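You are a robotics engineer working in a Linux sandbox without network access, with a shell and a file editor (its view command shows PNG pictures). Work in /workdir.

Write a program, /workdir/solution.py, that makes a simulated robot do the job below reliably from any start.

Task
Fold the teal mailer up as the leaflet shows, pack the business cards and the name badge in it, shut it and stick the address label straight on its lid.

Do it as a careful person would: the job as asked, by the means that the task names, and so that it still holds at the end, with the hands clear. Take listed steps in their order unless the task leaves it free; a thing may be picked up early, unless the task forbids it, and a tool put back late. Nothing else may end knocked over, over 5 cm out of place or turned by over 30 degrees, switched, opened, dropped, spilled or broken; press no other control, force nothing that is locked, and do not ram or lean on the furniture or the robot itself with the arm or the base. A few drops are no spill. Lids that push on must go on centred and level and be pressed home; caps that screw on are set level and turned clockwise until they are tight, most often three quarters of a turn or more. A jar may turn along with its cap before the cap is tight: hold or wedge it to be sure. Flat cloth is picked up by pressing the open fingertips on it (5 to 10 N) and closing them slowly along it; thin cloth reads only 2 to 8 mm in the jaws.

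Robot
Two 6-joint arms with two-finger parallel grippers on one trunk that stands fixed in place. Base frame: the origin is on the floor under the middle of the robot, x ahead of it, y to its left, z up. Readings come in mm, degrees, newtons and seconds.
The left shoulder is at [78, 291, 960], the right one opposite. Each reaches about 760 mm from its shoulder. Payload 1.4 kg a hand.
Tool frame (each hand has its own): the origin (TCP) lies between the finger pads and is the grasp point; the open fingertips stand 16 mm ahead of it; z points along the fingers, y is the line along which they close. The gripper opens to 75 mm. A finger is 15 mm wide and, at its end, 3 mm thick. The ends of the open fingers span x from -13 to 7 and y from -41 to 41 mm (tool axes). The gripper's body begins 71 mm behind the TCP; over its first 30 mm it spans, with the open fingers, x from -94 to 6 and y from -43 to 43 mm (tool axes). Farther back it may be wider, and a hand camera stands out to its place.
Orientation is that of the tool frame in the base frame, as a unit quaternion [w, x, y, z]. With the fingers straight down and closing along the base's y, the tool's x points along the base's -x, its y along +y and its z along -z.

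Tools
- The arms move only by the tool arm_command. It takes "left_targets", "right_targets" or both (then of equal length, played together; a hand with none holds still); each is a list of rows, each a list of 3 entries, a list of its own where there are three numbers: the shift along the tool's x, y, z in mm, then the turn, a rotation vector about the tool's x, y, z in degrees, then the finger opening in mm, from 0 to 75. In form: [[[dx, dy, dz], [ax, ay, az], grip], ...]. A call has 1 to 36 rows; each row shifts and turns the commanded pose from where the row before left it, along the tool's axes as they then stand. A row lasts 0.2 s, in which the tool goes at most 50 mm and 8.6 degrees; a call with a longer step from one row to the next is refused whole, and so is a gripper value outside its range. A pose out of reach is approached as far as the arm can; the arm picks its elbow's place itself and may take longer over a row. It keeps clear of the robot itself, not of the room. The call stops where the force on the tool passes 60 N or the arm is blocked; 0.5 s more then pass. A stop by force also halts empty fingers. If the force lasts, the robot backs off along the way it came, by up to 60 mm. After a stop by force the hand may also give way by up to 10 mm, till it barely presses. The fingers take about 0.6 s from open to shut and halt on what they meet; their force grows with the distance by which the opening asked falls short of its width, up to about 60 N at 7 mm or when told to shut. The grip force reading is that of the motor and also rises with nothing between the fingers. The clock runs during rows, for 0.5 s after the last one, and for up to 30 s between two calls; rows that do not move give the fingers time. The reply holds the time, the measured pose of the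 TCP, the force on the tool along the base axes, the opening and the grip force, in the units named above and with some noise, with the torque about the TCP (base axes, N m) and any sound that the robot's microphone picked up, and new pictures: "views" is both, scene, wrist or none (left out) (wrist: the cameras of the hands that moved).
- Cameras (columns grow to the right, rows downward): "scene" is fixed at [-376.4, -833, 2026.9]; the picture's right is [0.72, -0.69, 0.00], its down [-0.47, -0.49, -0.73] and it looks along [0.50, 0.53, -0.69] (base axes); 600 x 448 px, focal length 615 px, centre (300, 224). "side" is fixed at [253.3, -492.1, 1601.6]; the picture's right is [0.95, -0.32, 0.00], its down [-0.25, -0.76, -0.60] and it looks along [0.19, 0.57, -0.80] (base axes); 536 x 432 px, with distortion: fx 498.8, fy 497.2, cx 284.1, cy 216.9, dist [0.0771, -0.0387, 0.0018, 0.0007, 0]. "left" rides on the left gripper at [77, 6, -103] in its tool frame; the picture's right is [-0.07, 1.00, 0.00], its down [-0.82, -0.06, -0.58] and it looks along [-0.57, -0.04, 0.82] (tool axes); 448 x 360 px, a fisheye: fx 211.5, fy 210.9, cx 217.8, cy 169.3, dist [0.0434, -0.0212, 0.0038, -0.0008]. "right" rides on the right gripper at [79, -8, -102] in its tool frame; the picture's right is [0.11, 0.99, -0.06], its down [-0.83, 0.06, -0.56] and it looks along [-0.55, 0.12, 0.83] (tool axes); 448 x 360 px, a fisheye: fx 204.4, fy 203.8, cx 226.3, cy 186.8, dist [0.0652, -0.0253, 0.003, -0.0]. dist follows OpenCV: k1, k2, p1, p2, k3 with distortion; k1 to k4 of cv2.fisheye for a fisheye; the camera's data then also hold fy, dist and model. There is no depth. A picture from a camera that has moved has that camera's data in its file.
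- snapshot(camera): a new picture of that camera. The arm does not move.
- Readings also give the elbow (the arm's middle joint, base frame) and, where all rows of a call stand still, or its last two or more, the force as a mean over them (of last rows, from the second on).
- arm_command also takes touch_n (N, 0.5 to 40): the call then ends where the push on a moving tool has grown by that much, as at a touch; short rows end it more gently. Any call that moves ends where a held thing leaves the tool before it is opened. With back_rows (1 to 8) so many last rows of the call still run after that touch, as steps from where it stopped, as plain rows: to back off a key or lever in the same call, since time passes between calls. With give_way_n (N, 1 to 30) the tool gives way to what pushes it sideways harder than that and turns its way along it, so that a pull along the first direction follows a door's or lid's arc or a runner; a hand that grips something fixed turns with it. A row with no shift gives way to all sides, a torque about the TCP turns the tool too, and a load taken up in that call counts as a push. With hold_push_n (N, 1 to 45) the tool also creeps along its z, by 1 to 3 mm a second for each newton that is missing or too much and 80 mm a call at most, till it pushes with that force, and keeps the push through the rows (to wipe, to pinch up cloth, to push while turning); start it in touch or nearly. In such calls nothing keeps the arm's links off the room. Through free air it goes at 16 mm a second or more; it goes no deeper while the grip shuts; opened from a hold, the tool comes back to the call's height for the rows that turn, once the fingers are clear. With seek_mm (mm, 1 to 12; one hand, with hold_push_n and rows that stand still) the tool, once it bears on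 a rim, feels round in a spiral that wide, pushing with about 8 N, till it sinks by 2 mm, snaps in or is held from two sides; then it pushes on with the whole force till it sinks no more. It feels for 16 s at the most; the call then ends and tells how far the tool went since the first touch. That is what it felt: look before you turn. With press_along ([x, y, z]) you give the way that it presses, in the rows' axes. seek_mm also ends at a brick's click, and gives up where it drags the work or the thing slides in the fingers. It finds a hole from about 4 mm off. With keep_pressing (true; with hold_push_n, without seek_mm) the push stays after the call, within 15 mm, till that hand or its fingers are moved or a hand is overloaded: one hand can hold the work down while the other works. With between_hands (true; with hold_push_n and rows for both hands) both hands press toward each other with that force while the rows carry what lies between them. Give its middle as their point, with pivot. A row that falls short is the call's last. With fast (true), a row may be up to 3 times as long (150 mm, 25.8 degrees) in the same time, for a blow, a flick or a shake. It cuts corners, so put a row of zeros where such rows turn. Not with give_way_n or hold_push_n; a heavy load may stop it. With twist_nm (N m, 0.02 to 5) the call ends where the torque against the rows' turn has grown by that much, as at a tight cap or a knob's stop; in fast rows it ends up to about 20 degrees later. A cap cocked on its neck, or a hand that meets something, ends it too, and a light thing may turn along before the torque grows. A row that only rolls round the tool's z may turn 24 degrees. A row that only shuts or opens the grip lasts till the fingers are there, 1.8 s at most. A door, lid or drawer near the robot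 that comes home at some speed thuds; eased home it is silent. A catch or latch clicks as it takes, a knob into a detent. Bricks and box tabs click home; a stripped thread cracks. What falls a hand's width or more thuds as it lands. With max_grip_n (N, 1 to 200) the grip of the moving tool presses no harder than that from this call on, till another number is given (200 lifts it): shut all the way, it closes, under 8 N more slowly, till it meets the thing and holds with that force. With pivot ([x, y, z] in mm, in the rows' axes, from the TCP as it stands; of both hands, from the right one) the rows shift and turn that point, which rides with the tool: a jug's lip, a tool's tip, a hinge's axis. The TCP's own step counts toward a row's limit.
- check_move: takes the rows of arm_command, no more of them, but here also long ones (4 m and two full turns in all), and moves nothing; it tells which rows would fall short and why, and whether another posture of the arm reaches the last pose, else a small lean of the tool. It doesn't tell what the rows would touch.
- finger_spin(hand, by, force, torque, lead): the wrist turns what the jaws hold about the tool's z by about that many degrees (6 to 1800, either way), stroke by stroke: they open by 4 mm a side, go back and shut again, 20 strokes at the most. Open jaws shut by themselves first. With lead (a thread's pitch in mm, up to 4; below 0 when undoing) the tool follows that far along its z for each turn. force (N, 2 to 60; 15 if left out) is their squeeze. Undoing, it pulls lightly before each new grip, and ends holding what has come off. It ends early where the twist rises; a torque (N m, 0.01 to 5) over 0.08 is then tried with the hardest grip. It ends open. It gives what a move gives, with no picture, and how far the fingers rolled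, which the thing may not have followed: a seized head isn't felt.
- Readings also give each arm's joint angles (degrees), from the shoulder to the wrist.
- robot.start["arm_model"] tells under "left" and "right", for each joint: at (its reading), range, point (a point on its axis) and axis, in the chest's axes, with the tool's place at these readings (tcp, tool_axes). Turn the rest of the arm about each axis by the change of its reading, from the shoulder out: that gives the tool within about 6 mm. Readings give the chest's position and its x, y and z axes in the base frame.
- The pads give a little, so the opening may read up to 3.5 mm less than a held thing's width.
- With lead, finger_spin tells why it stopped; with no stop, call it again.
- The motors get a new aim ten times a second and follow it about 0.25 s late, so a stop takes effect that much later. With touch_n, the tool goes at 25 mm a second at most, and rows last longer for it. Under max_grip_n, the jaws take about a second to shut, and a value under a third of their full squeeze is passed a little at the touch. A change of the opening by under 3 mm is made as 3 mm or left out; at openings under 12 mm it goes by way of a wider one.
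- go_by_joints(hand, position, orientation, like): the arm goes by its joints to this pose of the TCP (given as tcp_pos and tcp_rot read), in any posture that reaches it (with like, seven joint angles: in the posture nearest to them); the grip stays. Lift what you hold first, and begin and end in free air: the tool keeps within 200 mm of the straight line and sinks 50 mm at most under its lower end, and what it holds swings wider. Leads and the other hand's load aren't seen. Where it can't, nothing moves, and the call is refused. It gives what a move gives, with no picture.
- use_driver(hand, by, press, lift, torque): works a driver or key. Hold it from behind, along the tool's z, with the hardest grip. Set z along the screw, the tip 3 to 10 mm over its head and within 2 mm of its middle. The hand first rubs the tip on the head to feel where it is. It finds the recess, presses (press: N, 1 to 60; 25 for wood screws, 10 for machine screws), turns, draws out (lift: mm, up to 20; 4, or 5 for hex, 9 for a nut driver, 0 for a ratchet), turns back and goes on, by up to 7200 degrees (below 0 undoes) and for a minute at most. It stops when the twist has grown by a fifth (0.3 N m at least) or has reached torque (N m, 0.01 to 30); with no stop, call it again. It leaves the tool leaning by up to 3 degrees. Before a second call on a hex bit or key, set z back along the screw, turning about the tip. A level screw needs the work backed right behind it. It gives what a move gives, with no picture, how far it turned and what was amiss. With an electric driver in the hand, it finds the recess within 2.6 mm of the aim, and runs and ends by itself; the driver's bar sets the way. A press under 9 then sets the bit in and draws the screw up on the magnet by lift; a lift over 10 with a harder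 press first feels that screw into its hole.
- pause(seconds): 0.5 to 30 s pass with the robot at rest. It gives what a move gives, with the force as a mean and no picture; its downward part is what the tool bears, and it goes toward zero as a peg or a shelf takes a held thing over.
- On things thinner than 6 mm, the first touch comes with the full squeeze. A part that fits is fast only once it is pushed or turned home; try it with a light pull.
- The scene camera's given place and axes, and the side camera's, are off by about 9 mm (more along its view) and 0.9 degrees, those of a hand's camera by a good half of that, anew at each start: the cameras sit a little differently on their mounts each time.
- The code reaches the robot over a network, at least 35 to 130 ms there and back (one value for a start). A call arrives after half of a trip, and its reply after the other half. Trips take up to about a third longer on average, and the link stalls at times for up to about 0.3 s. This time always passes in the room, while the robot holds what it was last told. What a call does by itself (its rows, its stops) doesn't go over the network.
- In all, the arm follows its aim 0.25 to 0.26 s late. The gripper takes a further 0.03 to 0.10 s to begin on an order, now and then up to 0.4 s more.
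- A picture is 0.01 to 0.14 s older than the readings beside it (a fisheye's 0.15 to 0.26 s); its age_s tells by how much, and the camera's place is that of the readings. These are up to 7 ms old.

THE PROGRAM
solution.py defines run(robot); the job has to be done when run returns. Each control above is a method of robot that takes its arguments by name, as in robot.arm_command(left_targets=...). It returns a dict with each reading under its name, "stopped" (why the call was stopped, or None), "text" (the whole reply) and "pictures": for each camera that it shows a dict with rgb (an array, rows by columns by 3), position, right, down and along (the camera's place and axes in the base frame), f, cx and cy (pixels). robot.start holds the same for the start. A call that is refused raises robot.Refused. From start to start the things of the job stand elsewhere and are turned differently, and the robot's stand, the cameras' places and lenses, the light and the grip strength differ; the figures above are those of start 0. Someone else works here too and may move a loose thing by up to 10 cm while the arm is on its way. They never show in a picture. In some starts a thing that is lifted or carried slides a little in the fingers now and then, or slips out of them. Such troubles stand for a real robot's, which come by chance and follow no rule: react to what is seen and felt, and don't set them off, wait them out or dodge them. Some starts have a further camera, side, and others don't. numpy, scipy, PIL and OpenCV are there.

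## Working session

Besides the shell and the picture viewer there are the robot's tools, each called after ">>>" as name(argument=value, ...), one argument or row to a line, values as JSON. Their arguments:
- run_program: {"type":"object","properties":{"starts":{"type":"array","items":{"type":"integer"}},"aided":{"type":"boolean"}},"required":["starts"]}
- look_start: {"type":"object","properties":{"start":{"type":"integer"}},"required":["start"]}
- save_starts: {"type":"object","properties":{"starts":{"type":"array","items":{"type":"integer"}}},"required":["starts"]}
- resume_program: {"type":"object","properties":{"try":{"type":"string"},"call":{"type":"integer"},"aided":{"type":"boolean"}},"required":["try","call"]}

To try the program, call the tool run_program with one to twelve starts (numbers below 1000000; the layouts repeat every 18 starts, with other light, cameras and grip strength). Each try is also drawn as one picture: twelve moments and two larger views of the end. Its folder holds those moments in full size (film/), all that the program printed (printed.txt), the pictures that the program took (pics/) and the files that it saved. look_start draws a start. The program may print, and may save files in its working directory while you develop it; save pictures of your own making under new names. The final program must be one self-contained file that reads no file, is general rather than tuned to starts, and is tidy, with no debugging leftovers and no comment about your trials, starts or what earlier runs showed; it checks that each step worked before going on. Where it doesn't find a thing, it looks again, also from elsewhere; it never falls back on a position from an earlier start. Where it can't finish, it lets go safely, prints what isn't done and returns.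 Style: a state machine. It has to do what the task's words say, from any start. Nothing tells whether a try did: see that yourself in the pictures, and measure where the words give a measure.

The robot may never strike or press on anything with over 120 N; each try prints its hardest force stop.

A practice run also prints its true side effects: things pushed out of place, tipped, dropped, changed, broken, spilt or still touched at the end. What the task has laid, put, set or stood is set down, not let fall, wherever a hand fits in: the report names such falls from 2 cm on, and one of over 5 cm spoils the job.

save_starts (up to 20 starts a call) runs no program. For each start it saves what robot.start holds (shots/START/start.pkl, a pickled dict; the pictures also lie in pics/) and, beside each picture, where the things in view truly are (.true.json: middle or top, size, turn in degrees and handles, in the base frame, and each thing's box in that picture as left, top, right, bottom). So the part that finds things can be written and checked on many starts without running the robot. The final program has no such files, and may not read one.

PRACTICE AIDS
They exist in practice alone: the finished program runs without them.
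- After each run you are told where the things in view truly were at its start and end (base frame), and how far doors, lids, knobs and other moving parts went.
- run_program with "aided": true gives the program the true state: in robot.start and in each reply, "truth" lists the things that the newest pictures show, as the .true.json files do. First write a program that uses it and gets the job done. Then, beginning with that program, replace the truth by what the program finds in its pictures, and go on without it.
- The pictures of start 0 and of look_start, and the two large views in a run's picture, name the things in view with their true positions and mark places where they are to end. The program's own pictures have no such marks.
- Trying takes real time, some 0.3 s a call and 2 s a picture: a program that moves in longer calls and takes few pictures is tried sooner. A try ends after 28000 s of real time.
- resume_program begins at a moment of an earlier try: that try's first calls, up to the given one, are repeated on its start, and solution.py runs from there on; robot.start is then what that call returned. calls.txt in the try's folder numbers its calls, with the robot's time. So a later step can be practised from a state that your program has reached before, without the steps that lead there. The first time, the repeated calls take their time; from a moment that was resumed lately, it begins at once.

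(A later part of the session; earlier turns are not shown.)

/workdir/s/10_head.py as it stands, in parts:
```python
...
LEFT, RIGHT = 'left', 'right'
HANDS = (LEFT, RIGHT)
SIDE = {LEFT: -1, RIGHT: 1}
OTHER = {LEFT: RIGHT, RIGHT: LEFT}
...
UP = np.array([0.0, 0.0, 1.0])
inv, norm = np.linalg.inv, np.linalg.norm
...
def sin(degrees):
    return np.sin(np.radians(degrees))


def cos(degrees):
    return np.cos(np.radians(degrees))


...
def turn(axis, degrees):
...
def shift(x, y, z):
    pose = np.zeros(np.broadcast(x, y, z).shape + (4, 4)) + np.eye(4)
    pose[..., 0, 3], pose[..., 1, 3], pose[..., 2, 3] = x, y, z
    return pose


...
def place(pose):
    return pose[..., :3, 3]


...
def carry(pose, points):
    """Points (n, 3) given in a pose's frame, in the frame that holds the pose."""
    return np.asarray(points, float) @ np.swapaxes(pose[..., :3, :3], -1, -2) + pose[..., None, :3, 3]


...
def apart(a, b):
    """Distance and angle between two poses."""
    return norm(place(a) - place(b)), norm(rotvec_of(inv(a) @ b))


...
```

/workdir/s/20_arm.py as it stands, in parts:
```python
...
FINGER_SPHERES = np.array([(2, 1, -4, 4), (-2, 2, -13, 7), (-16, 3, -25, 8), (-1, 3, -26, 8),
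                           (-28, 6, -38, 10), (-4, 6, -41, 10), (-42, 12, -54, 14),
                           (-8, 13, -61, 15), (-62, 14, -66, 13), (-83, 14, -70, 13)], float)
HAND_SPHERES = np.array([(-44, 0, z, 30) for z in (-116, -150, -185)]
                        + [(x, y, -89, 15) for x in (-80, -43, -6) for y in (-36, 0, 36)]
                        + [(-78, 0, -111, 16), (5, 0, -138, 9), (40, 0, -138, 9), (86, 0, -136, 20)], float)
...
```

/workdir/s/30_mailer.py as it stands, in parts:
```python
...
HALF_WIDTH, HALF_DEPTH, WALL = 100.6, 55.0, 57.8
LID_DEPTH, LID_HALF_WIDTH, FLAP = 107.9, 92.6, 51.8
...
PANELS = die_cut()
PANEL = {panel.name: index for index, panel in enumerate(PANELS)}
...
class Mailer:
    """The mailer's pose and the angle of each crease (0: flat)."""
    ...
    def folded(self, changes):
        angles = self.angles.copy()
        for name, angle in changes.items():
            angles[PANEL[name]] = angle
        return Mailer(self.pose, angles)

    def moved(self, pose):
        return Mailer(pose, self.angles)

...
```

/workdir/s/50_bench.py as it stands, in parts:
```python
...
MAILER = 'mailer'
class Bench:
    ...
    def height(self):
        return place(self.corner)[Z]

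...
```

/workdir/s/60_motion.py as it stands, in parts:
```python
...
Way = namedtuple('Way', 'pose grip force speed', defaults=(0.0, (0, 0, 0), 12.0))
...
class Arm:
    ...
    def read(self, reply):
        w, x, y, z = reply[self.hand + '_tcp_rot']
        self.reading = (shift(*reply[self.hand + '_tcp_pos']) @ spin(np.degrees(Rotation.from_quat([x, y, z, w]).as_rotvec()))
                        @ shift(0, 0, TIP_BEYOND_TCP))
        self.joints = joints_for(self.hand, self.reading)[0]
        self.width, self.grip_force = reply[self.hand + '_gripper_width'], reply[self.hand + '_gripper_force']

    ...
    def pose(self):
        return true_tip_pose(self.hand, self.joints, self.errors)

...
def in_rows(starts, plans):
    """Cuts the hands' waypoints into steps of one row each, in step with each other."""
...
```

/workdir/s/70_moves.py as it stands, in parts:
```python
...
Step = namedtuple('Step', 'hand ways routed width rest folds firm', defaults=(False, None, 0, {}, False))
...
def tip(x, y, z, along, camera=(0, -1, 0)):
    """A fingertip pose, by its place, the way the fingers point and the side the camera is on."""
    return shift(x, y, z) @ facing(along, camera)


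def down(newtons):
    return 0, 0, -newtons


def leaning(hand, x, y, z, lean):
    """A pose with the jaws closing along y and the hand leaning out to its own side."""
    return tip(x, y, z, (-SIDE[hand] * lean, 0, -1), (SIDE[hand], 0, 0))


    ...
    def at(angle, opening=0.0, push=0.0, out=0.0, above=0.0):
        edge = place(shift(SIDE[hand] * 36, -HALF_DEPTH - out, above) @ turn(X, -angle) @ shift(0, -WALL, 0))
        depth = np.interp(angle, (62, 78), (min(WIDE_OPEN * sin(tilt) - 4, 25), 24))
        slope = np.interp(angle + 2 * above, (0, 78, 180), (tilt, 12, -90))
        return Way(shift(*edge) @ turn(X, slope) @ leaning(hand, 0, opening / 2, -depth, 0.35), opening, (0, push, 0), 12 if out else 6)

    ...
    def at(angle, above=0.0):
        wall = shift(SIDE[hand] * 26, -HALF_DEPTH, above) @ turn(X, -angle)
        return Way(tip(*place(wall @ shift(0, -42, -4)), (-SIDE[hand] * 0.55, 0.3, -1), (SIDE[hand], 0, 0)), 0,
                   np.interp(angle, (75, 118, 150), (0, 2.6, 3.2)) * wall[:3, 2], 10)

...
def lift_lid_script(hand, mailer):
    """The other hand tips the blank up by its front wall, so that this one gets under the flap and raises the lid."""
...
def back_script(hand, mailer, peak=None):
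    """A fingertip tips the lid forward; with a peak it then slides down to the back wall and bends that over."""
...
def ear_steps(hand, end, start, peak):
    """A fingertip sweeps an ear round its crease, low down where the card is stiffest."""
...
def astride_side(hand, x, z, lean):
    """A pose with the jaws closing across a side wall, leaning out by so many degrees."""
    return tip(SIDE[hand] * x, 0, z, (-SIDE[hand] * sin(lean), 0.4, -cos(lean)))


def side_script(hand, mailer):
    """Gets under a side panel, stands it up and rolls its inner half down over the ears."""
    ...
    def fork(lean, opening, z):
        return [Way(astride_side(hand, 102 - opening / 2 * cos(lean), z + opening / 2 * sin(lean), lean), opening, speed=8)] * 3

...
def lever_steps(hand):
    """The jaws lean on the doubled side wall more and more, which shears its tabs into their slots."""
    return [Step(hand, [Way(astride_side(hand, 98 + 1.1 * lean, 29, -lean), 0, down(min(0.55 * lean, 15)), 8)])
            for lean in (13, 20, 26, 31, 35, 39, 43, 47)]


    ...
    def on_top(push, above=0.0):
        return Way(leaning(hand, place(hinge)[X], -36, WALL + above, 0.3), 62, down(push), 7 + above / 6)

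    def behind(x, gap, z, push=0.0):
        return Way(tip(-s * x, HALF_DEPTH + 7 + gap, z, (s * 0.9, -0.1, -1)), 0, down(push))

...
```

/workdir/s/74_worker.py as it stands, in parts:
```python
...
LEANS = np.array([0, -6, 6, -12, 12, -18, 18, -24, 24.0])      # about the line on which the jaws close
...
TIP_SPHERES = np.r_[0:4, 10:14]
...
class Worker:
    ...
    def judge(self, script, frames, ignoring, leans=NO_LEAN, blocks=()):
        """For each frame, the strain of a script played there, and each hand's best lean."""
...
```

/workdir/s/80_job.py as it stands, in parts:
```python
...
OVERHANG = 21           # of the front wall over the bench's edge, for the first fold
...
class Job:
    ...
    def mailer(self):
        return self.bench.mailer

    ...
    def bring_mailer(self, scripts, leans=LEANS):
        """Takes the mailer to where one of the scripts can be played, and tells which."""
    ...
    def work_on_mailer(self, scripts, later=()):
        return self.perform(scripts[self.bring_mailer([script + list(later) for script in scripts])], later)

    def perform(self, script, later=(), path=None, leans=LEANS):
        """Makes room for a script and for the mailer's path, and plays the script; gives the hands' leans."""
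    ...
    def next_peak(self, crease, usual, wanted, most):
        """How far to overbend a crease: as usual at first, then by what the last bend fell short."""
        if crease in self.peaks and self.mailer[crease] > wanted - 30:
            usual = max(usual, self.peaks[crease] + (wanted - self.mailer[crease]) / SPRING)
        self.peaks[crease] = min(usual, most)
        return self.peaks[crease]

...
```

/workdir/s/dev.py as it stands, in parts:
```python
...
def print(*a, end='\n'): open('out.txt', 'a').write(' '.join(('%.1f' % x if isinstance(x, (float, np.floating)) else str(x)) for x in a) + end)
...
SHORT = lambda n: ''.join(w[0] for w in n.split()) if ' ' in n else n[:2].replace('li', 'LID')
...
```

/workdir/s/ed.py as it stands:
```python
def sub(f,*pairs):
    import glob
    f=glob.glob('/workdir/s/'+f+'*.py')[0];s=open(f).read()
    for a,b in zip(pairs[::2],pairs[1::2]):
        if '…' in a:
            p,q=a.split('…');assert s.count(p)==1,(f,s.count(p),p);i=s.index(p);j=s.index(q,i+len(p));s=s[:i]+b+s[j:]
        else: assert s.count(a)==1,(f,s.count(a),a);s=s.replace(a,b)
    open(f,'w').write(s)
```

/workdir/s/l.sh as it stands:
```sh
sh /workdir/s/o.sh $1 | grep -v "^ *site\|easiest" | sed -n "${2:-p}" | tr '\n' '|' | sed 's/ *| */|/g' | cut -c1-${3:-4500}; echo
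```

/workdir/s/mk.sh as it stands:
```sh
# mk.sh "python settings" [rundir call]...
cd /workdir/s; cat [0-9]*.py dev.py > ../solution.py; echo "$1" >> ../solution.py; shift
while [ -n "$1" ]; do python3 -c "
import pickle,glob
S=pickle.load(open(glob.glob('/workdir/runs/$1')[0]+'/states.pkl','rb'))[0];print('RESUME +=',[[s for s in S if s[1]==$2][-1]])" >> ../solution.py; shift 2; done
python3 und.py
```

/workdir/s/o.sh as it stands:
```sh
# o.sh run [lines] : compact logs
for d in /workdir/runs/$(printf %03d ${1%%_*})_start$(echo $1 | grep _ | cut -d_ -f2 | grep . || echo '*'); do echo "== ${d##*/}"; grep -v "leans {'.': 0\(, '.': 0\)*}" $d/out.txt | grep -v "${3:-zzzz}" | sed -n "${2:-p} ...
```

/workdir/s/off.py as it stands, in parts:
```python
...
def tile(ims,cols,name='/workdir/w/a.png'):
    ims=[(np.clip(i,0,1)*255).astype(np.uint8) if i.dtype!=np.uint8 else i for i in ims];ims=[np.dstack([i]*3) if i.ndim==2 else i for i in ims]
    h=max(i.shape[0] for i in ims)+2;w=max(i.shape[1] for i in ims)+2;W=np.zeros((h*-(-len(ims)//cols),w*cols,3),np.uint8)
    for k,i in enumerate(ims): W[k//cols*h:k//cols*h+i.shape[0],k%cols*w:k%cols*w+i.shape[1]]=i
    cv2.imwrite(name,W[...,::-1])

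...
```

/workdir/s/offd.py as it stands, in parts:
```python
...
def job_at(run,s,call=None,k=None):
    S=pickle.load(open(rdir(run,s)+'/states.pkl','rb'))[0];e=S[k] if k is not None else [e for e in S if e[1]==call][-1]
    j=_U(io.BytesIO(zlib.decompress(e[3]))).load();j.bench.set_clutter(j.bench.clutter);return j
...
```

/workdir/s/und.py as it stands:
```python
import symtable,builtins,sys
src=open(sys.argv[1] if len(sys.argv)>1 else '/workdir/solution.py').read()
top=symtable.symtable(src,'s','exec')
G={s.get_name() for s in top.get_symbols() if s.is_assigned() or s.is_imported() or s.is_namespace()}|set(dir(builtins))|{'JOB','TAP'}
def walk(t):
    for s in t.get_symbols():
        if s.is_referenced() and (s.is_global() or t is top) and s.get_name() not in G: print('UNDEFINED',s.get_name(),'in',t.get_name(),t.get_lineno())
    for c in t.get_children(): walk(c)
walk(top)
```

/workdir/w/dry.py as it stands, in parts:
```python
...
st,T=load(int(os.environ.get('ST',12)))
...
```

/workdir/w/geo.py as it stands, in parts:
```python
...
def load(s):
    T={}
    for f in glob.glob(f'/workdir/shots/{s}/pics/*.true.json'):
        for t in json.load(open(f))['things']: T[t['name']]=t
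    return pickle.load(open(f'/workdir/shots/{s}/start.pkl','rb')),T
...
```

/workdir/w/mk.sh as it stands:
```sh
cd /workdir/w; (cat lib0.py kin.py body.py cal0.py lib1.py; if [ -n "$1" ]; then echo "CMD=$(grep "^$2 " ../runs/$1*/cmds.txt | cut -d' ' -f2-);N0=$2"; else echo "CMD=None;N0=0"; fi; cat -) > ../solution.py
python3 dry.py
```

```bash
cd /workdir/s && cat > gp.py <<'EOF'
exec(open('offd.py').read())
NAMES=(['tip']*2+['fin']*4+['web']*4)*2+['motor']*3+['slab']*9+['knob','stalk','stalk','cam']
def hs(p,g):
    parts=[(p@shift(0,g/2,0),FINGER_SPHERES),(p@shift(0,-g/2,0),FINGER_SPHERES*[1,-1,1,1]),(p,HAND_SPHERES)]
    return np.vstack([carry(f,b[:,:3]) for f,b in parts]),np.concatenate([b[:,3] for _,b in parts])
def gap(m,names,p,g,skip=('tip',)):
    c,r=hs(p,g);best=(999,)
    for n in names:
        k=PANEL[n];q=carry(inv(m.frames[k]),c);d=np.array([max(0,-cv2.pointPolygonTest(np.float32(PANELS[k].corners),(float(x),float(y)),True)) for x,y in q[:,:2]]);G=np.hypot(d,q[:,2])-r-1.1
        G[[x in skip for x in NAMES]]=999;best=min(best,(round(G.min()),NAMES[G.argmin()]+'-'+SHORT(n)))
    return best
def dense(script,h):
    W=[w for s in script if s.hand==h for w in s.ways];return in_rows({h:W[0]},{h:W[1:]})[h]
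def M(**k): return Mailer(np.eye(4)).folded({[n for n in PANEL if SHORT(n)==a][0]:v for a,v in k.items()})
EOF
cat > /tmp/a.py <<'EOF'
exec(open('gp.py').read())
for lid in (0,6):
  m=M(fr=90,ba=90,LID=lid)
  print('side lid',lid,[(l,min(gap(m,['lid','flap','right wing'],w.pose@turn(Y,l),w.grip) for w in dense(side_script(RIGHT,m)+lever_steps(RIGHT)[:3],RIGHT))) for l in (0,-6,-12,-18,-24,-30)])
for ba,lid in ((90,0),(90,8),(88,16),(80,5)):
  m=M(fr=88,ba=ba,LID=lid)
  W=dense(ear_steps(RIGHT,'back',0,154)[:1],RIGHT);print('ear',ba,lid,' '.join('%d%s'%gap(m,['lid','right wing'],w.pose,0) for w in W[::2]))
EOF
python3 /tmp/a.py
```

```text
side lid 0 [(0, (-10, 'web-LID')), (-6, (0, 'web-LID')), (-12, (11, 'web-LID')), (-18, (22, 'web-LID')), (-24, (33, 'web-LID')), (-30, (45, 'web-LID'))]
side lid 6 [(0, (-14, 'slab-LID')), (-6, (-11, 'web-LID')), (-12, (-1, 'web-fl')), (-18, (10, 'web-fl')), (-24, (21, 'web-fl')), (-30, (33, 'web-LID'))]
ear 90 0 63slab-rw 51slab-rw 37slab-rw 22slab-rw 13slab-rw 12slab-rw 12slab-rw 11slab-rw -1slab-rw -7web-rw 2web-rw 1web-rw
ear 90 8 65slab-rw 53slab-rw 40slab-rw 26slab-rw 16slab-rw 12slab-rw 14slab-rw 6slab-rw -4slab-rw -13web-rw -5web-rw -7web-rw
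ear 88 16 67slab-rw 55slab-rw 41slab-rw 27slab-rw 18slab-rw 13slab-rw 13slab-rw 4slab-rw -3slab-rw -12slab-rw -9web-rw -11web-rw
ear 80 5 60slab-rw 48slab-rw 33slab-rw 16slab-rw 9slab-rw 17slab-rw 11slab-rw 9slab-rw 8web-rw 7web-rw 17web-rw 15web-rw
```

```bash
cd /workdir/s && cat > /tmp/a.py <<'EOF'
exec(open('gp.py').read())
def pose(angle,ax,ay,roll):
    radius = np.interp(angle, (100, 132), (38, 42))
    return tip(98.4 + radius * cos(angle), HALF_DEPTH - radius * sin(angle), 12, (-ax,ay,-1))@turn(Z,roll)
for angle in (60,85,105,125,154):
    R=[]
    ms=[M(fr=88,ba=90 if angle<120 else 84,LID=14,rbe=angle+10,rfe=f) for f in (-8,92)]
    for ax,ay,roll in itertools.product((0.2,0.45,0.7,0.9,1.2),(0.6,0.8,1.0,1.2,1.4,1.7),(-60,-40,-20,0,20,40,60)):
        p=pose(angle,ax,ay,roll);c,r=hs(p,0)
        q=carry(inv(ms[0].frames[PANEL['lid']]),c);front=(q[:,2]-r)[c[:,2]>55].min()
        g=[(round(front),'ahead') if angle>80 else gap(ms[0],['lid','right wing'],p,0),min(gap(m,['front','right front ear'],p,0) for m in ms),(round((c[20:,2]-r[20:]).min()),'table'),gap(ms[0],['right back ear'],p,0)]
        R.append((min(g[0][0],g[1][0]+3,g[2][0],g[3][0]+12,14)-0.08*abs(roll)-4*abs(ay-.8)-4*abs(ax-.7),ax,ay,roll,g))
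    for x in sorted(R,reverse=True)[:3]: print(angle,*x[1:4],*['%d%s'%y for y in x[4]])
EOF
python3 /tmp/a.py
```

```text
60 0.9 0.8 0 14slab-rw 29fin-rfe 32table 6fin-rbe
60 0.7 0.8 20 16slab-rw 27fin-rfe 34table 4fin-rbe
60 0.9 1.0 0 15slab-rw 27fin-rfe 29table 6fin-rbe
85 0.7 1.4 0 10ahead 5fin-rfe 12table 8fin-rbe
85 0.9 1.4 20 11ahead 7slab-rfe 15table 11fin-rbe
85 1.2 1.7 0 11ahead 7slab-rfe 10table 12fin-rbe
105 1.2 1.4 20 6ahead 2fin-rfe 9table 17fin-rbe
105 0.9 1.2 20 3ahead 1fin-rfe 19table 15fin-rbe
105 0.9 1.4 0 6ahead -3fin-rfe 16table 15fin-rbe
125 0.7 1.0 0 0ahead -4fin-rfe 34table 13fin-rbe
125 0.2 1.0 -20 8ahead -1web-rfe 26table 4fin-rbe
125 0.7 1.0 -20 0ahead -3fin-rfe 19table 11fin-rbe
154 0.45 1.2 -40 5ahead 2slab-fr 9table 12fin-rbe
154 0.2 1.2 0 2ahead 0slab-rfe 14table 11fin-rbe
154 0.2 1.2 -20 2ahead 8web-rfe 12table 11fin-rbe
```

```bash
cd /workdir/s && cat > /tmp/e.py <<'EOF'
from ed import sub
sub('70', """def hold_down(hand, x, y, opening, force=(0, 0, -11)):
    \"\"\"Steps that press the card to the bench, and that leave it.\"\"\"
    high, low, on = (leaning(hand, SIDE[hand] * x, y, z, 0.8) for z in (70, 9, 1))""",
"""def hold_down(hand, x, y, opening, force, tilt=0.0):
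    \"\"\"Steps that press the card to the bench, and that leave it; with a tilt the hand leans to the front.\"\"\"
    high, low, on = (shift(SIDE[hand] * x, y, z) @ turn(X, tilt) @ leaning(hand, 0, 0, 0, 0.8) for z in (70, 9, 1))""",
"hold_down(other, 55, -10, 40, down(14))", "hold_down(other, 30, 8, 0, (0, 1, -15), 16)",
"(20, 28, 40, 52, 70, 86, 100)", "(20, 28, 40, 52, 70, 86, 102)",
"""    def at(angle, out=0.0, above=0.0):
        if end == 'front':…    first = start - 36""",
"""    def at(angle, out=0.0, above=0.0):
        inward, backward, roll, z = (np.interp(angle, EAR_SWEEP[end][:, 0], column) for column in EAR_SWEEP[end].T[1:])
        radius = np.interp(angle, (100, 132), (38, 42))
        return Way(tip(s * (98.4 + radius * cos(angle) + out), k * (HALF_DEPTH - radius * sin(angle)), z + above, (-s * inward, backward, -1))
                   @ turn(Z, s * roll), speed=10)

""",
"""def ear_steps(""", """# By the ear's angle: how the fingers point inward and backward, their roll, and the fingertip's height.
EAR_SWEEP = {'front': np.array([(60, 0.8, 0.75, 0, 12), (132, 0.8, 0.35, 0, 12)]),
             'back': np.array([(30, 0.9, 0.1, 0, 12), (60, 0.9, 0.75, 0, 13), (82, 0.95, 1.3, 18, 15), (105, 0.95, 1.3, 18, 15),
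                               (135, 0.45, 1.15, 0, 12)])}


def ear_steps(""",
"""(-SIDE[hand] * sin(lean), 0.4, -cos(lean)))""", """(-SIDE[hand] * sin(lean), np.interp(lean, (45, 63), (0.84, 0.4)), -cos(lean)))""",
"""    def fork(lean, opening, z):
        return [Way(astride_side(hand, 102 - opening / 2 * cos(lean), z + opening / 2 * sin(lean), lean), opening, speed=8)] * 3""",
"""    def fork(lean, opening, z, inward, downward):
        return [Way(astride_side(hand, 102 - opening / 2 * cos(lean), z + opening / 2 * sin(lean), lean), opening, (-s * inward, 0, -downward), 8)] * 3""",
"""fork(50, 50, 45) + fork(25, 50, 45) + fork(5, 48, 40)
             + fork(0, 38, 28) + fork(0, 25, 29), folds=""", """fork(50, 50, 45, 0.5, 0) + fork(25, 50, 45, 0.5, 0.8) + fork(5, 48, 40, 0.3, 1.3)
             + fork(0, 38, 28, 0.3, 1.3) + fork(0, 25, 29, 0, 0.6), folds=""")
sub('72', "gaps = np.minimum(gaps, 10 + hand_gaps[..., 2 * len(FINGER_SPHERES):].min(-1) / 3)", "gaps = np.minimum(gaps, 7 + np.delete(hand_gaps, TIP_SPHERES, -1).min(-1) / 3)")
sub('80', """            path = self.slider.path(site)
""", """            short = max(OVERHANG - here.min(), 0) * (apart(site, self.mailer.pose)[0] < 30 and here.min() > 0)
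            path = self.slider.path(site @ shift(0, -short, 0))
""",
"""            self.work_on_mailer([lift_lid_script(hand, self.mailer) for hand in (RIGHT, LEFT)])
        else:
            peak = self.next_peak('back', 152, 92, 165)
            self.work_on_mailer([back_script(hand, self.mailer, peak) for hand in (RIGHT, LEFT)])
""", """            scripts = [lift_lid_script(hand, self.mailer) for hand in (RIGHT, LEFT)]
            sequels = [back_script(hand, self.mailer.folded({'back': 40}), 152) for hand in (RIGHT, LEFT)]
            self.perform(scripts[self.bring_mailer([script + sequel for script, sequel in zip(scripts, sequels)])])
        else:
            peak = self.next_peak('back', 152, 92, 165)
            self.work_on_mailer([back_script(hand, self.mailer, peak) for hand in (RIGHT, LEFT)])
""",
"costs[few] + 10 + 0.5 * liking[few]", "costs[few] + (30 if 20 < self.mailer['back'] < 50 else 10) + 0.5 * liking[few]")
EOF
PYTHONPATH=. python3 /tmp/e.py; sh mk.sh "VERBOSE=1;LIMIT=1;CHUNK=1;CHUNK_IF='len(script)==5';CAMS=('scene','own')" 090_start5 480; cat x.py; for r in ../runs/0[7-9]*; do [ -f $r/states.pkl ] && grep -q "^#0 t0 survey" $r/out.txt && echo -n "${r#../runs/} "; done
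```

```text
exec(open('offd.py').read())
L=getlog(70,13,False);R={}
for n,name,k,r,x in L[:230]:
    ex=[(a,r[a]) for a in r if 'reach' in a];R.update(r)
    if ex or n==222:
        print(n,ex and ex[0][1][:230],[len(v) for v in k.values() if type(v)==list]);S={}
        for h in HANDS:
            a=Arm.__new__(Arm);a.hand=h;a.read(R);S[h]=body_spheres(h,a.joints,a.width,True);print(h,np.int32(place(a.reading)),np.int32(a.joints),np.int32(place(x[h][2])))
        (a,ar),(b,br)=S.values();D=norm(a[:,None]-b,axis=-1)-ar[:,None]-br;print(D.min(),*np.unravel_index(D.argmin(),D.shape))
070_start10 070_start13 070_start16 070_start5 074_start10 074_start13 074_start16 074_start5 083_start0 083_start10 083_start12 083_start13 083_start16 083_start4 086_start0 086_start10 086_start13 086_start16 087_start0 087_start10 087_start13 087_start16 090_start10 090_start12 090_start16 090_start5 Traceback (most recent call last):
  File "/tmp/e.py", line 34, in <module>
    sub('72', "gaps = np.minimum(gaps, 10 + hand_gaps[..., 2 * len(FINGER_SPHERES):].min(-1) / 3)", "gaps = np.minimum(gaps, 7 + np.delete(hand_gaps, TIP_SPHERES, -1).min(-1) / 3)")
    ~~~^^^^^^^^^^^^^^^^^^^^^^^^^^^^^^^^^^^^^^^^^^^^^^^^^^^^^^^^^^^^^^^^^^^^^^^^^^^^^^^^^^^^^^^^^^^^^^^^^^^^^^^^^^^^^^^^^^^^^^^^^^^^^^^^^^^^^^^^^^^^^^^^^^^^^^^^^^^^^^^^^^^^^^^^^^^^^^
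  File "/workdir/s/ed.py", line 7, in sub
    else: assert s.count(a)==1,(f,s.count(a),a);s=s.replace(a,b)
                 ^^^^^^^^^^^^^
AssertionError: ('/workdir/s/72_handling.py', 0, 'gaps = np.minimum(gaps, 10 + hand_gaps[..., 2 * len(FINGER_SPHERES):].min(-1) / 3)')
```

>>> resume_program(
  try="090_start5",
  call=480,
  aided=true,
)

```text
start 5: the program ran to its end; ended at 1274 s after 79 calls; force stops 0; side effects: none; picture: runs/092_start5/film.png
truly, at the start (base frame, mm): teal mailer middle [428.0, 38.0, 754.0], turned -95.0 degrees; business cards middle [471.0, -292.0, 762.0], turned 172.0 degrees; teal mailer inside top [432.0, 38.0, 755.0], turned -95.0 degrees; name badge middle [328.0, -326.0, 761.0], turned 157.0 degrees; address label middle [622.0, 307.0, 828.0], turned -91.0 degrees; teal mailer right front ear middle [334.0, -76.0, 754.0], turned to -0.0 degrees (shut 90.0, open 0.0); teal mailer right inner wall middle [410.0, -153.0, 754.0], turned to 0.0 degrees (shut 90.0, open 0.0); teal mailer right wall top middle [413.0, -122.0, 754.0], turned to 0.0 degrees (shut 90.0, open 0.0); teal mailer right outer wall middle [416.0, -91.0, 754.0], turned to 0.0 degrees (shut 90.0, open 0.0); teal mailer front wall middle [345.0, 46.0, 754.0], turned to 0.0 degrees (shut 90.0, open 0.0); teal mailer right back ear middle [498.0, -92.0, 754.0], turned to 0.0 degrees (shut 90.0, open 0.0); teal mailer back wall middle [512.0, 30.0, 754.0], turned to -0.0 degrees (shut 90.0, open 0.0); teal mailer right lid wing middle [585.0, -91.0, 754.0], turned to 0.0 degrees (shut 90.0, open 0.0); teal mailer left front ear middle [358.0, 168.0, 754.0], turned to -0.0 degrees (shut 90.0, open 0.0); teal mailer left inner wall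 middle [446.0, 229.0, 754.0], turned to 0.0 degrees (shut 90.0, open 0.0); teal mailer lid middle [594.0, 22.0, 754.0], turned to -0.0 degrees (shut 90.0, open 0.0)
truly, at the end (base frame, mm): teal mailer middle [454.0, 0.0, 754.0], turned -101.0 degrees; business cards middle [448.0, -33.0, 764.0], turned 169.0 degrees; teal mailer inside top [458.0, -1.0, 755.0], turned -101.0 degrees; name badge middle [463.0, 33.0, 763.0], turned 175.0 degrees; address label middle [622.0, 307.0, 828.0], turned -91.0 degrees; teal mailer left lid wing middle [467.0, 86.0, 825.0], turned to 103.0 degrees (shut 90.0, open 0.0); teal mailer right lid wing middle [433.0, -86.0, 825.0], turned to 103.0 degrees (shut 90.0, open 0.0); teal mailer lid middle [463.0, -2.0, 842.0], turned to 55.1 degrees (shut 90.0, open 0.0); teal mailer tuck flap middle [395.0, 11.0, 863.0], turned to 54.6 degrees (shut 90.0, open 0.0); teal mailer right wall top middle [435.0, -97.0, 812.0], turned to 87.5 degrees (shut 90.0, open 0.0); teal mailer left wall top middle [473.0, 97.0, 812.0], turned to 87.3 degrees (shut 90.0, open 0.0); teal mailer left inner wall middle [473.0, 94.0, 784.0], turned to 92.7 degrees (shut 90.0, open 0.0); teal mailer right inner wall middle [435.0, -95.0, 784.0], turned to 92.4 degrees (shut 90.0, open 0.0); teal mailer right back ear middle [465.0, -103.0, 781.0], turned to 89.5 degrees (shut 90.0, open 0.0); teal mailer right outer wall middle [434.0, -99.0, 783.0], turned to 89.6 degrees (shut 90.0, open 0.0); teal mailer left outer wall middle [474.0, 99.0, 783.0], turned to 89.6 degrees (shut 90.0, open 0.0)
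truly, parts that move: teal mailer right front ear turns from 90 (shut) to 0 (open) degrees: -0 at the start, -1.1 to 148.4 on the way, 89.5 at the end; teal mailer right inner wall turns from 90 (shut) to 0 (open) degrees: 0 at the start, 0 to 107.4 on the way, 92.4 at the end; teal mailer right wall top turns from 90 (shut) to 0 (open) degrees: 0 at the start, 0 to 103.2 on the way, 87.5 at the end; teal mailer right outer wall turns from 90 (shut) to 0 (open) degrees: 0 at the start, 0 to 90.5 on the way, 89.6 at the end; teal mailer front wall turns from 90 (shut) to 0 (open) degrees: 0 at the start, 0 to 145.2 on the way, 90.7 at the end; teal mailer right back ear turns from 90 (shut) to 0 (open) degrees: 0 at the start, -17.2 to 143.2 on the way, 89.5 at the end; teal mailer back wall turns from 90 (shut) to 0 (open) degrees: -0 at the start, -0 to 148.5 on the way, 91.1 at the end; teal mailer right lid wing turns from 90 (shut) to 0 (open) degrees: 0 at the start, -7.1 to 172 on the way, 103 at the end
```

```bash
cd /workdir/s && sh l.sh 92_5 | sed 's/ [lr][ti]=[0-9]*//g'
```

```text
== 092_start5|#480 t1208 shut|leans {'r': 0, 'l': -24}|.486 r e-1,0,-2 w0.0 M1,1/1/0|.489 r e-2,1,1 w0.0 M1,1/1/0|.492 r e-1,0,-4 w0.0 M1,1/0/0|.495 r e-2,0,0 w0.0 M1,1/0/0|.498 r e-1,0,-2 w0.0 M1,1/0/0|.503 l e-1,0,0 w44.5 M1,1/0/0|.506 l e1,3,0 w44.5 M1,1/0/0|.509 l e2,9,18 w41.6 M1,-21/0/0 LID=3|.512 l e2,9,18 w41.6 M1,-21/0/0 LID=3|.515 l e2,9,18 w41.6 M1,-21/0/0 LID=3|.518 l e10,17,33 w37.4 M11,-18/0/0 LID=14|.521 l e-2,-3,-4 w37.8 M4,9/-6/0 LID=72|.524 l e-3,-2,-3 w40.6 M4,9/-6/0 LID=82|.527 l e1,0,3 w43.5 M9,9/-6/0 LID=87 fl=58|.530 l e1,2,4 w47.7 M9,9/-6/0 LID=87 fl=57|.533 l e-2,2,0 w52.5 M9,9/-6/0 LID=87 fl=58|.536 l e2,8,5 w61.8 M11,7/-6/0 LID=87 fl=58|.539 l e0,7,3 w61.4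 M11,7/-6/0 LID=87 fl=54|.543 l e3,7,6 w61.8 M14,5/-6/0 LID=87 fl=54|.546 l e0,-1,-1 w61.4 M11,-1/-4/0 LID=55 fl=55|.549 r e-3,4,1 w0.0 M11,-1/-4/0 LID=55 fl=55|.552 r e-1,1,0 w0.0 M11,-1/-4/0 LID=55 fl=55|.555 r e-3,1,-2 w0.0 M11,-1/-4/0 LID=55 fl=55|T 446,0,756/-101 fr=90 ba=92 LID=55 fl=55 lfe=90 lbe=90 lw=103 lo=90 rfe=90 rbe=90 rw=103 ro=90|#559 t1273 shut|#559 t1273 real 80 cpu 3|
```

```bash
cd /workdir/s && python3 - <<'EOF'
s=open('/tmp/e.py').read();i=s.index("sub('72'");open('/tmp/e.py','w').write("from ed import sub\n"+s[i:].replace("sub('72'","sub('74'"))
EOF
PYTHONPATH=. python3 /tmp/e.py; python3 - <<'EOF'
import glob,pickle,os
for d in sorted(glob.glob('/workdir/runs/0*')):
    try: L=pickle.load(open(d+'/log.pkl','rb'))
    except Exception: continue
    o=[];cur={}
    for e in L:
        r=e[3] if isinstance(e[3],dict) else {}
        for t in r.get('truth',[]):
            if t['name'] in('teal mailer lid','teal mailer tuck flap'): cur[t['name'][-3:]]=round(t.get('now',0))
        x=(cur.get('lid',0),cur.get('lap',0))
        if x[1]>40 and (not o or max(abs(x[0]-o[-1][0]),abs(x[1]-o[-1][1]))>5): o.append(x)
    if o: print(os.path.basename(d),' '.join('%d/%d'%x for x in o),'end',cur)
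EOF
```

```text
Traceback (most recent call last):
  File "<stdin>", line 7, in <module>
KeyError: 3
```

```bash
cd /workdir/s && cat > /tmp/a.py <<'EOF'
import glob,pickle,os
for d in sorted(glob.glob('/workdir/runs/0*')):
    try: L=pickle.load(open(d+'/log.pkl','rb'))
    except Exception: continue
    o=[];cur={}
    for e in L:
        rs=[e] if isinstance(e,dict) else [x for x in e if isinstance(x,dict)]
        rs+=[v for r in rs for v in r.values() if isinstance(v,dict)]
        for t in [t for r in rs for t in r.get('truth',[]) or []]:
            if isinstance(t,dict) and t['name'] in('teal mailer lid','teal mailer tuck flap'): cur[t['name'][-3:]]=round(t.get('now',0))
        x=(cur.get('lid',0),cur.get('lap',0))
        if x[1]>40 and (not o or max(abs(x[0]-o[-1][0]),abs(x[1]-o[-1][1]))>7): o.append(x)
    if o: print(os.path.basename(d),' '.join('%d/%d'%x for x in o),'end',*cur.values())
EOF
python3 /tmp/a.py
```

```text
036_start12 5/53 5/80 5/100 -1/55 end 55 -1
038_start12 -2/58 -2/85 -2/103 -1/61 end -1 61
039_start12 -1/61 2/108 15/113 24/126 27/141 16/76 15/88 16/99 8/102 end 102 8
040_start12 -2/58 -2/86 -2/104 -1/62 2/107 12/109 42/114 54/110 66/104 78/99 end 99 78
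041_start12 78/99 end 98 80
042_start12 80/98 end 80 98
043_start12 80/98 end 80 98
063_start12 4/99 3/58 75/84 53/53 65/59 57/68 49/63 87/54 53/52 66/52 54/51 87/51 54/52 66/57 58/65 87/56 55/55 67/55 62/65 87/62 55/55 66/55 55/53 77/53 88/49 55/50 87/50 55/52 66/55 63/64 55/63 end 55 63
079_start5 19/67 8/80 23/46 end 46 23
080_start5 -15/106 -1/63 11/114 51/114 67/114 86/62 55/57 76/92 87/63 87/54 55/55 end 55 55
081_start5 -1/63 end 63 -1
082_start5 -1/63 5/107 15/114 58/113 80/103 85/94 end 88 91
090_start5 -16/107 -2/64 86/62 87/54 55/54 85/63 87/55 55/54 85/64 87/54 55/54 85/64 87/55 55/54 84/54 55/53 end 55 53
092_start5 -2/64 14/64 72/63 82/63 87/54 55/55 end 55 55
```

```bash
cd /workdir/s && cat > /tmp/e.py <<'EOF'
from ed import sub
sub('70', """def shut_script(hand, mailer):…    def on_top(""",
"""# Stages of shutting: lid, flap, the finger's place on the flap, the hand's tilt, its opening, its push back and down.
FROM_UPRIGHT = [(20, 66, 42, 10, 56, 0, 1), (38, 77, 42, 20, 57, 0.8, 1.6), (46, 94, 41, 27, 53, 1.8, 1.8), (48, 115, 40, 28, 44, 2, 1.8)]
FROM_AJAR = [(75, 58, 42, 40, 75, 0.6, 0.8), (87, 66, 42, 45, 75, 1.5, 0.8), (87, 88, 42, 45, 75, 3, 0), (75, 96, 42, 42, 72, 3, -0.5),
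             (56, 102, 42, 35, 60, 3, 0), (50, 115, 40, 30, 46, 2.6, 0.8)]
TUCKING = [(58, 115, 38, 30, 41, 1.2, 1.8), (70, 114, 33, 26, 44, 0.9, 1.8), (76, 110, 24, 15, 48, 0.9, 1.8), (83, 102, 11, 6, 53, 0.9, 1.8)]


def shut_script(hand, mailer):
    \"\"\"One finger bends the flap in and the other steers the lid down, while the other hand backs the box.\"\"\"
    hinge = shift(-SIDE[hand] * 20, HALF_DEPTH, WALL)

    def by_flap(lid, flap, radius, tilt, opening, back=0.0, push=0.0, above=0.0):
        near = place(hinge @ turn(X, lid) @ shift(0, 0, LID_DEPTH) @ turn(X, flap) @ shift(0, 2, radius))
        return Way(shift(*near + above * UP) @ turn(X, tilt) @ leaning(hand, 0, opening / 2, 0, 0.3), opening, (0, back, -push), 7)

""",
"""    stages = [(2, 112…    return [Step(other, [behind(150""",
"""    stages = (FROM_UPRIGHT[int(start > 12):] if start < 30 else FROM_AJAR) + TUCKING
    approach = [by_flap(start, mailer['flap'], 42, stages[0][3] - 10, stages[0][4], above=above) for above in (35, 0)]
""",
"approach + [by_flap(*stage) for stage in stages[:1] * 2 + stages]", "approach + [by_flap(*stage) for stage in stages]",
"[behind(150, 30, 50), behind(35, 14, 10), behind(35, 2, 6), behind(35, 2, 0), behind(35, 2, 0, 6)]", "[behind(150, 30, 50), behind(25, 14, 10), behind(25, 2, 6), behind(25, 2, 0), behind(25, 2, 0, 6)]",
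"[behind(35, 2, 0), behind(35, 14, 12),", "[behind(25, 2, 0), behind(25, 14, 12),")
EOF
PYTHONPATH=. python3 /tmp/e.py; cat > /tmp/a.py <<'EOF'
exec(open('gp.py').read())
j=job_at(90,5,480);m=j.mailer
for mm in (m,m.folded({'lid':55,'flap':55})):
  for h in HANDS:
    sc=shut_script(h,mm);print(h,min(gap(mm.moved(np.eye(4)),list(PANEL),w.pose,0) for w in dense(sc,OTHER[h])));why(j,sc,m.pose)
    for x in (350,380,410,440,470):
        F=shift(x,np.repeat([-150,-75,0,75,150],3),756)@turn(Z,np.tile([-106,-90,-74],5));print(x,np.int32(np.minimum(j.worker.judge(sc,F,tuple(j.bench.things)+(MAILER,),LEANS[:3])[0],99)))
EOF
python3 /tmp/a.py
```

```text
left (3, 'fin-ba')
85 site 0 | l lean -24 margin -13 [ 27  60  13  88  52 -63] gap 147 s23 [329   1 929] | r lean 0 margin 28 [ 2 64 52 59 47  8] gap 42 s37 [ 630 -270  950]
350 [99 99 99 99 99 50 22  1  1  1  0  1  0  0  1]
380 [99 99 99 99 99 99 99 19 11 18  1 62 11  0 99]
410 [99 99 99 99 99 99 99 99 99 70 12 99 35  1 99]
440 [99 99 99 99 99 99 99 99 99 99 99 99 99 50 99]
470 [99 99 99 99 99 99 99 99 99 99 99 99 99 99 99]
right (3, 'fin-ba')
13 site 0 | l lean -18 margin 42 [ 2 60 60 44 48  7] gap 11 s28 [586 238 854] | r lean -24 margin 18 [ 29  49  35  68  57 -46] gap 137 s38 [ 292  -80 1037]
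350 [ 1  0  0  1  0  1  1  1 22 50 99 99 99 99 99]
380 [99  0 11 62  1 18 11 19 99 99 99 99 99 99 99]
410 [99  1 35 99 12 70 99 99 99 99 99 99 99 99 99]
440 [99 50 99 99 99 99 99 99 99 99 99 99 99 99 99]
470 [99 99 99 99 99 99 99 99 99 99 99 99 99 99 99]
left (3, 'fin-ba')
0 site 0 | l lean 0 margin 24 [ 40  41  65  63  76 -55] gap 73 s38 [250  60 989] | r lean 0 margin 28 [ 2 64 52 59 47  8] gap 42 s37 [ 630 -270  950]
350 [34  3 26 31  2  1 31  2  1 31  2  1 31  2  1]
380 [ 1  1 99  0  0 60  0  0 10  0  0 62  0  0 99]
410 [92 91 99  0  0 99  0  0 99  0  0 99  0  0 99]
440 [99 99 99  0  1 99  0  1 99  0  1 99  0 17 99]
470 [99 99 99 49 95 99  0 53 99  0 48 99  0 99 99]
right (3, 'fin-ba')
6 site 0 | l lean -18 margin 42 [ 2 60 60 44 48  7] gap 11 s28 [586 238 854] | r lean 0 margin 24 [ 42  46  56  63  79 -39] gap 83 s38 [259   0 993]
350 [ 1  2 31  1  2 31  1  2 31  1  2 31 26  3 34]
380 [99  0  0 62  0  0 10  0  0 60  0  0 99  1  1]
410 [99  0  0 99  0  0 99  0  0 99  0  0 99 91 92]
440 [99 17  0 99  1  0 99  1  0 99  1  0 99 99 99]
470 [99 99  0 99 48  0 99 48  0 99 95 49 99 99 99]
```

```bash
cd /workdir/s && cat > /tmp/e.py <<'EOF'
from ed import sub
sub('70', "[(20, 66, 42, 10, 56, 0, 1), (38, 77, 42, 20, 57, 0.8, 1.6), (46, 94, 41, 27, 53, 1.8, 1.8), (48, 115, 40, 28, 44, 2, 1.8)]",
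"[(20, 66, 42, 30, 54, 0, 1), (38, 77, 42, 30, 54, 0.8, 1.6), (46, 94, 41, 30, 52, 1.8, 1.8), (48, 115, 40, 30, 43, 2, 1.8)]",
"42, stages[0][3] - 10, stages[0][4], above=above)", "*stages[0][2:5], above=above)")
sub('80', """    def work_on_mailer(self, scripts, later=()):
        return self.perform(scripts[self.bring_mailer([script + list(later) for script in scripts])], later)""",
"""    def work_on_mailer(self, scripts, later=(), leans=LEANS):
        return self.perform(scripts[self.bring_mailer([script + list(later) for script in scripts], leans)], later, leans=leans)""",
"[shut_script(hand, self.mailer) for hand in (RIGHT, LEFT)])", "[shut_script(hand, self.mailer) for hand in (RIGHT, LEFT)], leans=LEANS[:5])")
EOF
PYTHONPATH=. python3 /tmp/e.py; python3 /tmp/a.py | head -7;  sh mk.sh "VERBOSE=('shut',);LIMIT=1;CHUNK=1;CHUNK_IF='len(script)==5 and len(script[1].ways)>8';CAMS=('scene','own')" 090_start5 480 090_start5 497
```

```text
left (3, 'fin-ba')
0 site 0 | r lean 0 margin 28 [ 2 64 52 59 47  8] gap 42 s37 [ 630 -270  950] | l lean 0 margin 24 [ 40  41  65  63  76 -55] gap 146 s23 [330 -47 919]
350 [ 1  1 93  0  0  1  0  0  1  0  0  1  0  0  1]
380 [ 1 56 99  0  0 60  0  0 10  0  0 62  0  0 99]
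410 [92 99 99  0  0 99  0  0 99  0  0 99  0  0 99]
440 [99 99 99  0  3 99  0  1 99  0  1 99  0 17 99]
470 [99 99 99 49 99 99  0 53 99  0 48 99  0 99 99]
```

>>> resume_program(
  try="090_start5",
  call=480,
  aided=true,
)

```text
start 5: the program ran to its end; ended at 1296 s after 80 calls; force stops 0; side effects: post box on the floor; post badge on the floor; picture: runs/093_start5/film.png
truly, at the start (base frame, mm): teal mailer middle [428.0, 38.0, 754.0], turned -95.0 degrees; business cards middle [471.0, -292.0, 762.0], turned 172.0 degrees; teal mailer inside top [432.0, 38.0, 755.0], turned -95.0 degrees; name badge middle [328.0, -326.0, 761.0], turned 157.0 degrees; address label middle [622.0, 307.0, 828.0], turned -91.0 degrees; teal mailer right front ear middle [334.0, -76.0, 754.0], turned to -0.0 degrees (shut 90.0, open 0.0); teal mailer right inner wall middle [410.0, -153.0, 754.0], turned to 0.0 degrees (shut 90.0, open 0.0); teal mailer right wall top middle [413.0, -122.0, 754.0], turned to 0.0 degrees (shut 90.0, open 0.0); teal mailer right outer wall middle [416.0, -91.0, 754.0], turned to 0.0 degrees (shut 90.0, open 0.0); teal mailer front wall middle [345.0, 46.0, 754.0], turned to 0.0 degrees (shut 90.0, open 0.0); teal mailer right back ear middle [498.0, -92.0, 754.0], turned to 0.0 degrees (shut 90.0, open 0.0); teal mailer back wall middle [512.0, 30.0, 754.0], turned to -0.0 degrees (shut 90.0, open 0.0); teal mailer right lid wing middle [585.0, -91.0, 754.0], turned to 0.0 degrees (shut 90.0, open 0.0); teal mailer left front ear middle [358.0, 168.0, 754.0], turned to -0.0 degrees (shut 90.0, open 0.0); teal mailer left inner wall middle [446.0, 229.0, 754.0], turned to 0.0 degrees (shut 90.0, open 0.0);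 teal mailer lid middle [594.0, 22.0, 754.0], turned to -0.0 degrees (shut 90.0, open 0.0)
truly, at the end (base frame, mm): teal mailer middle [143.0, 565.0, 105.0], turned -77.0 degrees; business cards middle [143.0, 554.0, 36.0], turned -168.0 degrees; name badge middle [182.0, 216.0, 11.0], turned 137.0 degrees; address label middle [622.0, 307.0, 828.0], turned -91.0 degrees
truly, parts that move: teal mailer right front ear turns from 90 (shut) to 0 (open) degrees: -0 at the start, -0 to 89.5 on the way, 89.5 at the end; teal mailer right inner wall turns from 90 (shut) to 0 (open) degrees: 0 at the start, 0 to 92.5 on the way, 92.5 at the end; teal mailer right wall top turns from 90 (shut) to 0 (open) degrees: 0 at the start, 0 to 87.5 on the way, 87.5 at the end; teal mailer right outer wall turns from 90 (shut) to 0 (open) degrees: 0 at the start, 0 to 89.6 on the way, 89.6 at the end; teal mailer front wall turns from 90 (shut) to 0 (open) degrees: 0 at the start, 0 to 90.3 on the way, 90.3 at the end; teal mailer right back ear turns from 90 (shut) to 0 (open) degrees: 0 at the start, 0 to 0 on the way, 0 at the end; teal mailer back wall turns from 90 (shut) to 0 (open) degrees: -0 at the start, -0 to 91.3 on the way, 89.6 at the end; teal mailer right lid wing turns from 90 (shut) to 0 (open) degrees: 0 at the start, 0 to 103.2 on the way, 103.1 at the end
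```

>>> resume_program(
  try="090_start5",
  call=497,
  aided=true,
)

```text
start 5: the program ran to its end; ended at 1334 s after 80 calls; force stops 0; side effects: none; picture: runs/094_start5/film.png
truly, at the start (base frame, mm): teal mailer middle [428.0, 38.0, 754.0], turned -95.0 degrees; business cards middle [471.0, -292.0, 762.0], turned 172.0 degrees; teal mailer inside top [432.0, 38.0, 755.0], turned -95.0 degrees; name badge middle [328.0, -326.0, 761.0], turned 157.0 degrees; address label middle [622.0, 307.0, 828.0], turned -91.0 degrees; teal mailer right front ear middle [334.0, -76.0, 754.0], turned to -0.0 degrees (shut 90.0, open 0.0); teal mailer right inner wall middle [410.0, -153.0, 754.0], turned to 0.0 degrees (shut 90.0, open 0.0); teal mailer right wall top middle [413.0, -122.0, 754.0], turned to 0.0 degrees (shut 90.0, open 0.0); teal mailer right outer wall middle [416.0, -91.0, 754.0], turned to 0.0 degrees (shut 90.0, open 0.0); teal mailer front wall middle [345.0, 46.0, 754.0], turned to 0.0 degrees (shut 90.0, open 0.0); teal mailer right back ear middle [498.0, -92.0, 754.0], turned to 0.0 degrees (shut 90.0, open 0.0); teal mailer back wall middle [512.0, 30.0, 754.0], turned to -0.0 degrees (shut 90.0, open 0.0); teal mailer right lid wing middle [585.0, -91.0, 754.0], turned to 0.0 degrees (shut 90.0, open 0.0); teal mailer left front ear middle [358.0, 168.0, 754.0], turned to -0.0 degrees (shut 90.0, open 0.0); teal mailer left inner wall middle [446.0, 229.0, 754.0], turned to 0.0 degrees (shut 90.0, open 0.0); teal mailer lid middle [594.0, 22.0, 754.0], turned to -0.0 degrees (shut 90.0, open 0.0)
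truly, at the end (base frame, mm): teal mailer middle [455.0, 10.0, 754.0], turned -108.0 degrees; business cards middle [447.0, -22.0, 764.0], turned 162.0 degrees; name badge middle [469.0, 41.0, 763.0], turned 168.0 degrees; address label middle [622.0, 307.0, 828.0], turned -91.0 degrees; teal mailer tuck flap middle [398.0, 29.0, 863.0], turned to 54.3 degrees (shut 90.0, open 0.0); teal mailer lid middle [464.0, 7.0, 842.0], turned to 55.1 degrees (shut 90.0, open 0.0); teal mailer right lid wing middle [424.0, -72.0, 825.0], turned to 103.0 degrees (shut 90.0, open 0.0); teal mailer right wall top middle [424.0, -84.0, 812.0], turned to 87.4 degrees (shut 90.0, open 0.0); teal mailer left lid wing middle [479.0, 95.0, 825.0], turned to 102.9 degrees (shut 90.0, open 0.0); teal mailer left wall top middle [486.0, 104.0, 812.0], turned to 87.3 degrees (shut 90.0, open 0.0); teal mailer right outer wall middle [424.0, -86.0, 783.0], turned to 89.6 degrees (shut 90.0, open 0.0); teal mailer back wall middle [507.0, -7.0, 783.0], turned to 91.1 degrees (shut 90.0, open 0.0); teal mailer front wall middle [403.0, 27.0, 783.0], turned to 90.7 degrees (shut 90.0, open 0.0); teal mailer left outer wall middle [487.0, 106.0, 783.0], turned to 89.6 degrees (shut 90.0, open 0.0); label feeder middle [666.0, 306.0, 790.0], turned -91.0 degrees; leaflet middle [851.0, -93.0, 886.0], turned -96.0 degrees
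truly, parts that move: teal mailer right front ear turns from 90 (shut) to 0 (open) degrees: -0 at the start, -0 to -0 on the way, -0 at the end; teal mailer right inner wall turns from 90 (shut) to 0 (open) degrees: 0 at the start, 0 to 92.5 on the way, 92.4 at the end; teal mailer right wall top turns from 90 (shut) to 0 (open) degrees: 0 at the start, 0 to 87.5 on the way, 87.4 at the end; teal mailer right outer wall turns from 90 (shut) to 0 (open) degrees: 0 at the start, 0 to 89.6 on the way, 89.6 at the end; teal mailer front wall turns from 90 (shut) to 0 (open) degrees: 0 at the start, 0 to 91.3 on the way, 90.7 at the end; teal mailer right back ear turns from 90 (shut) to 0 (open) degrees: 0 at the start, 0 to 0 on the way, 0 at the end; teal mailer back wall turns from 90 (shut) to 0 (open) degrees: -0 at the start, -0 to 91.3 on the way, 91.1 at the end; teal mailer right lid wing turns from 90 (shut) to 0 (open) degrees: 0 at the start, 0 to 103.2 on the way, 103 at the end
```

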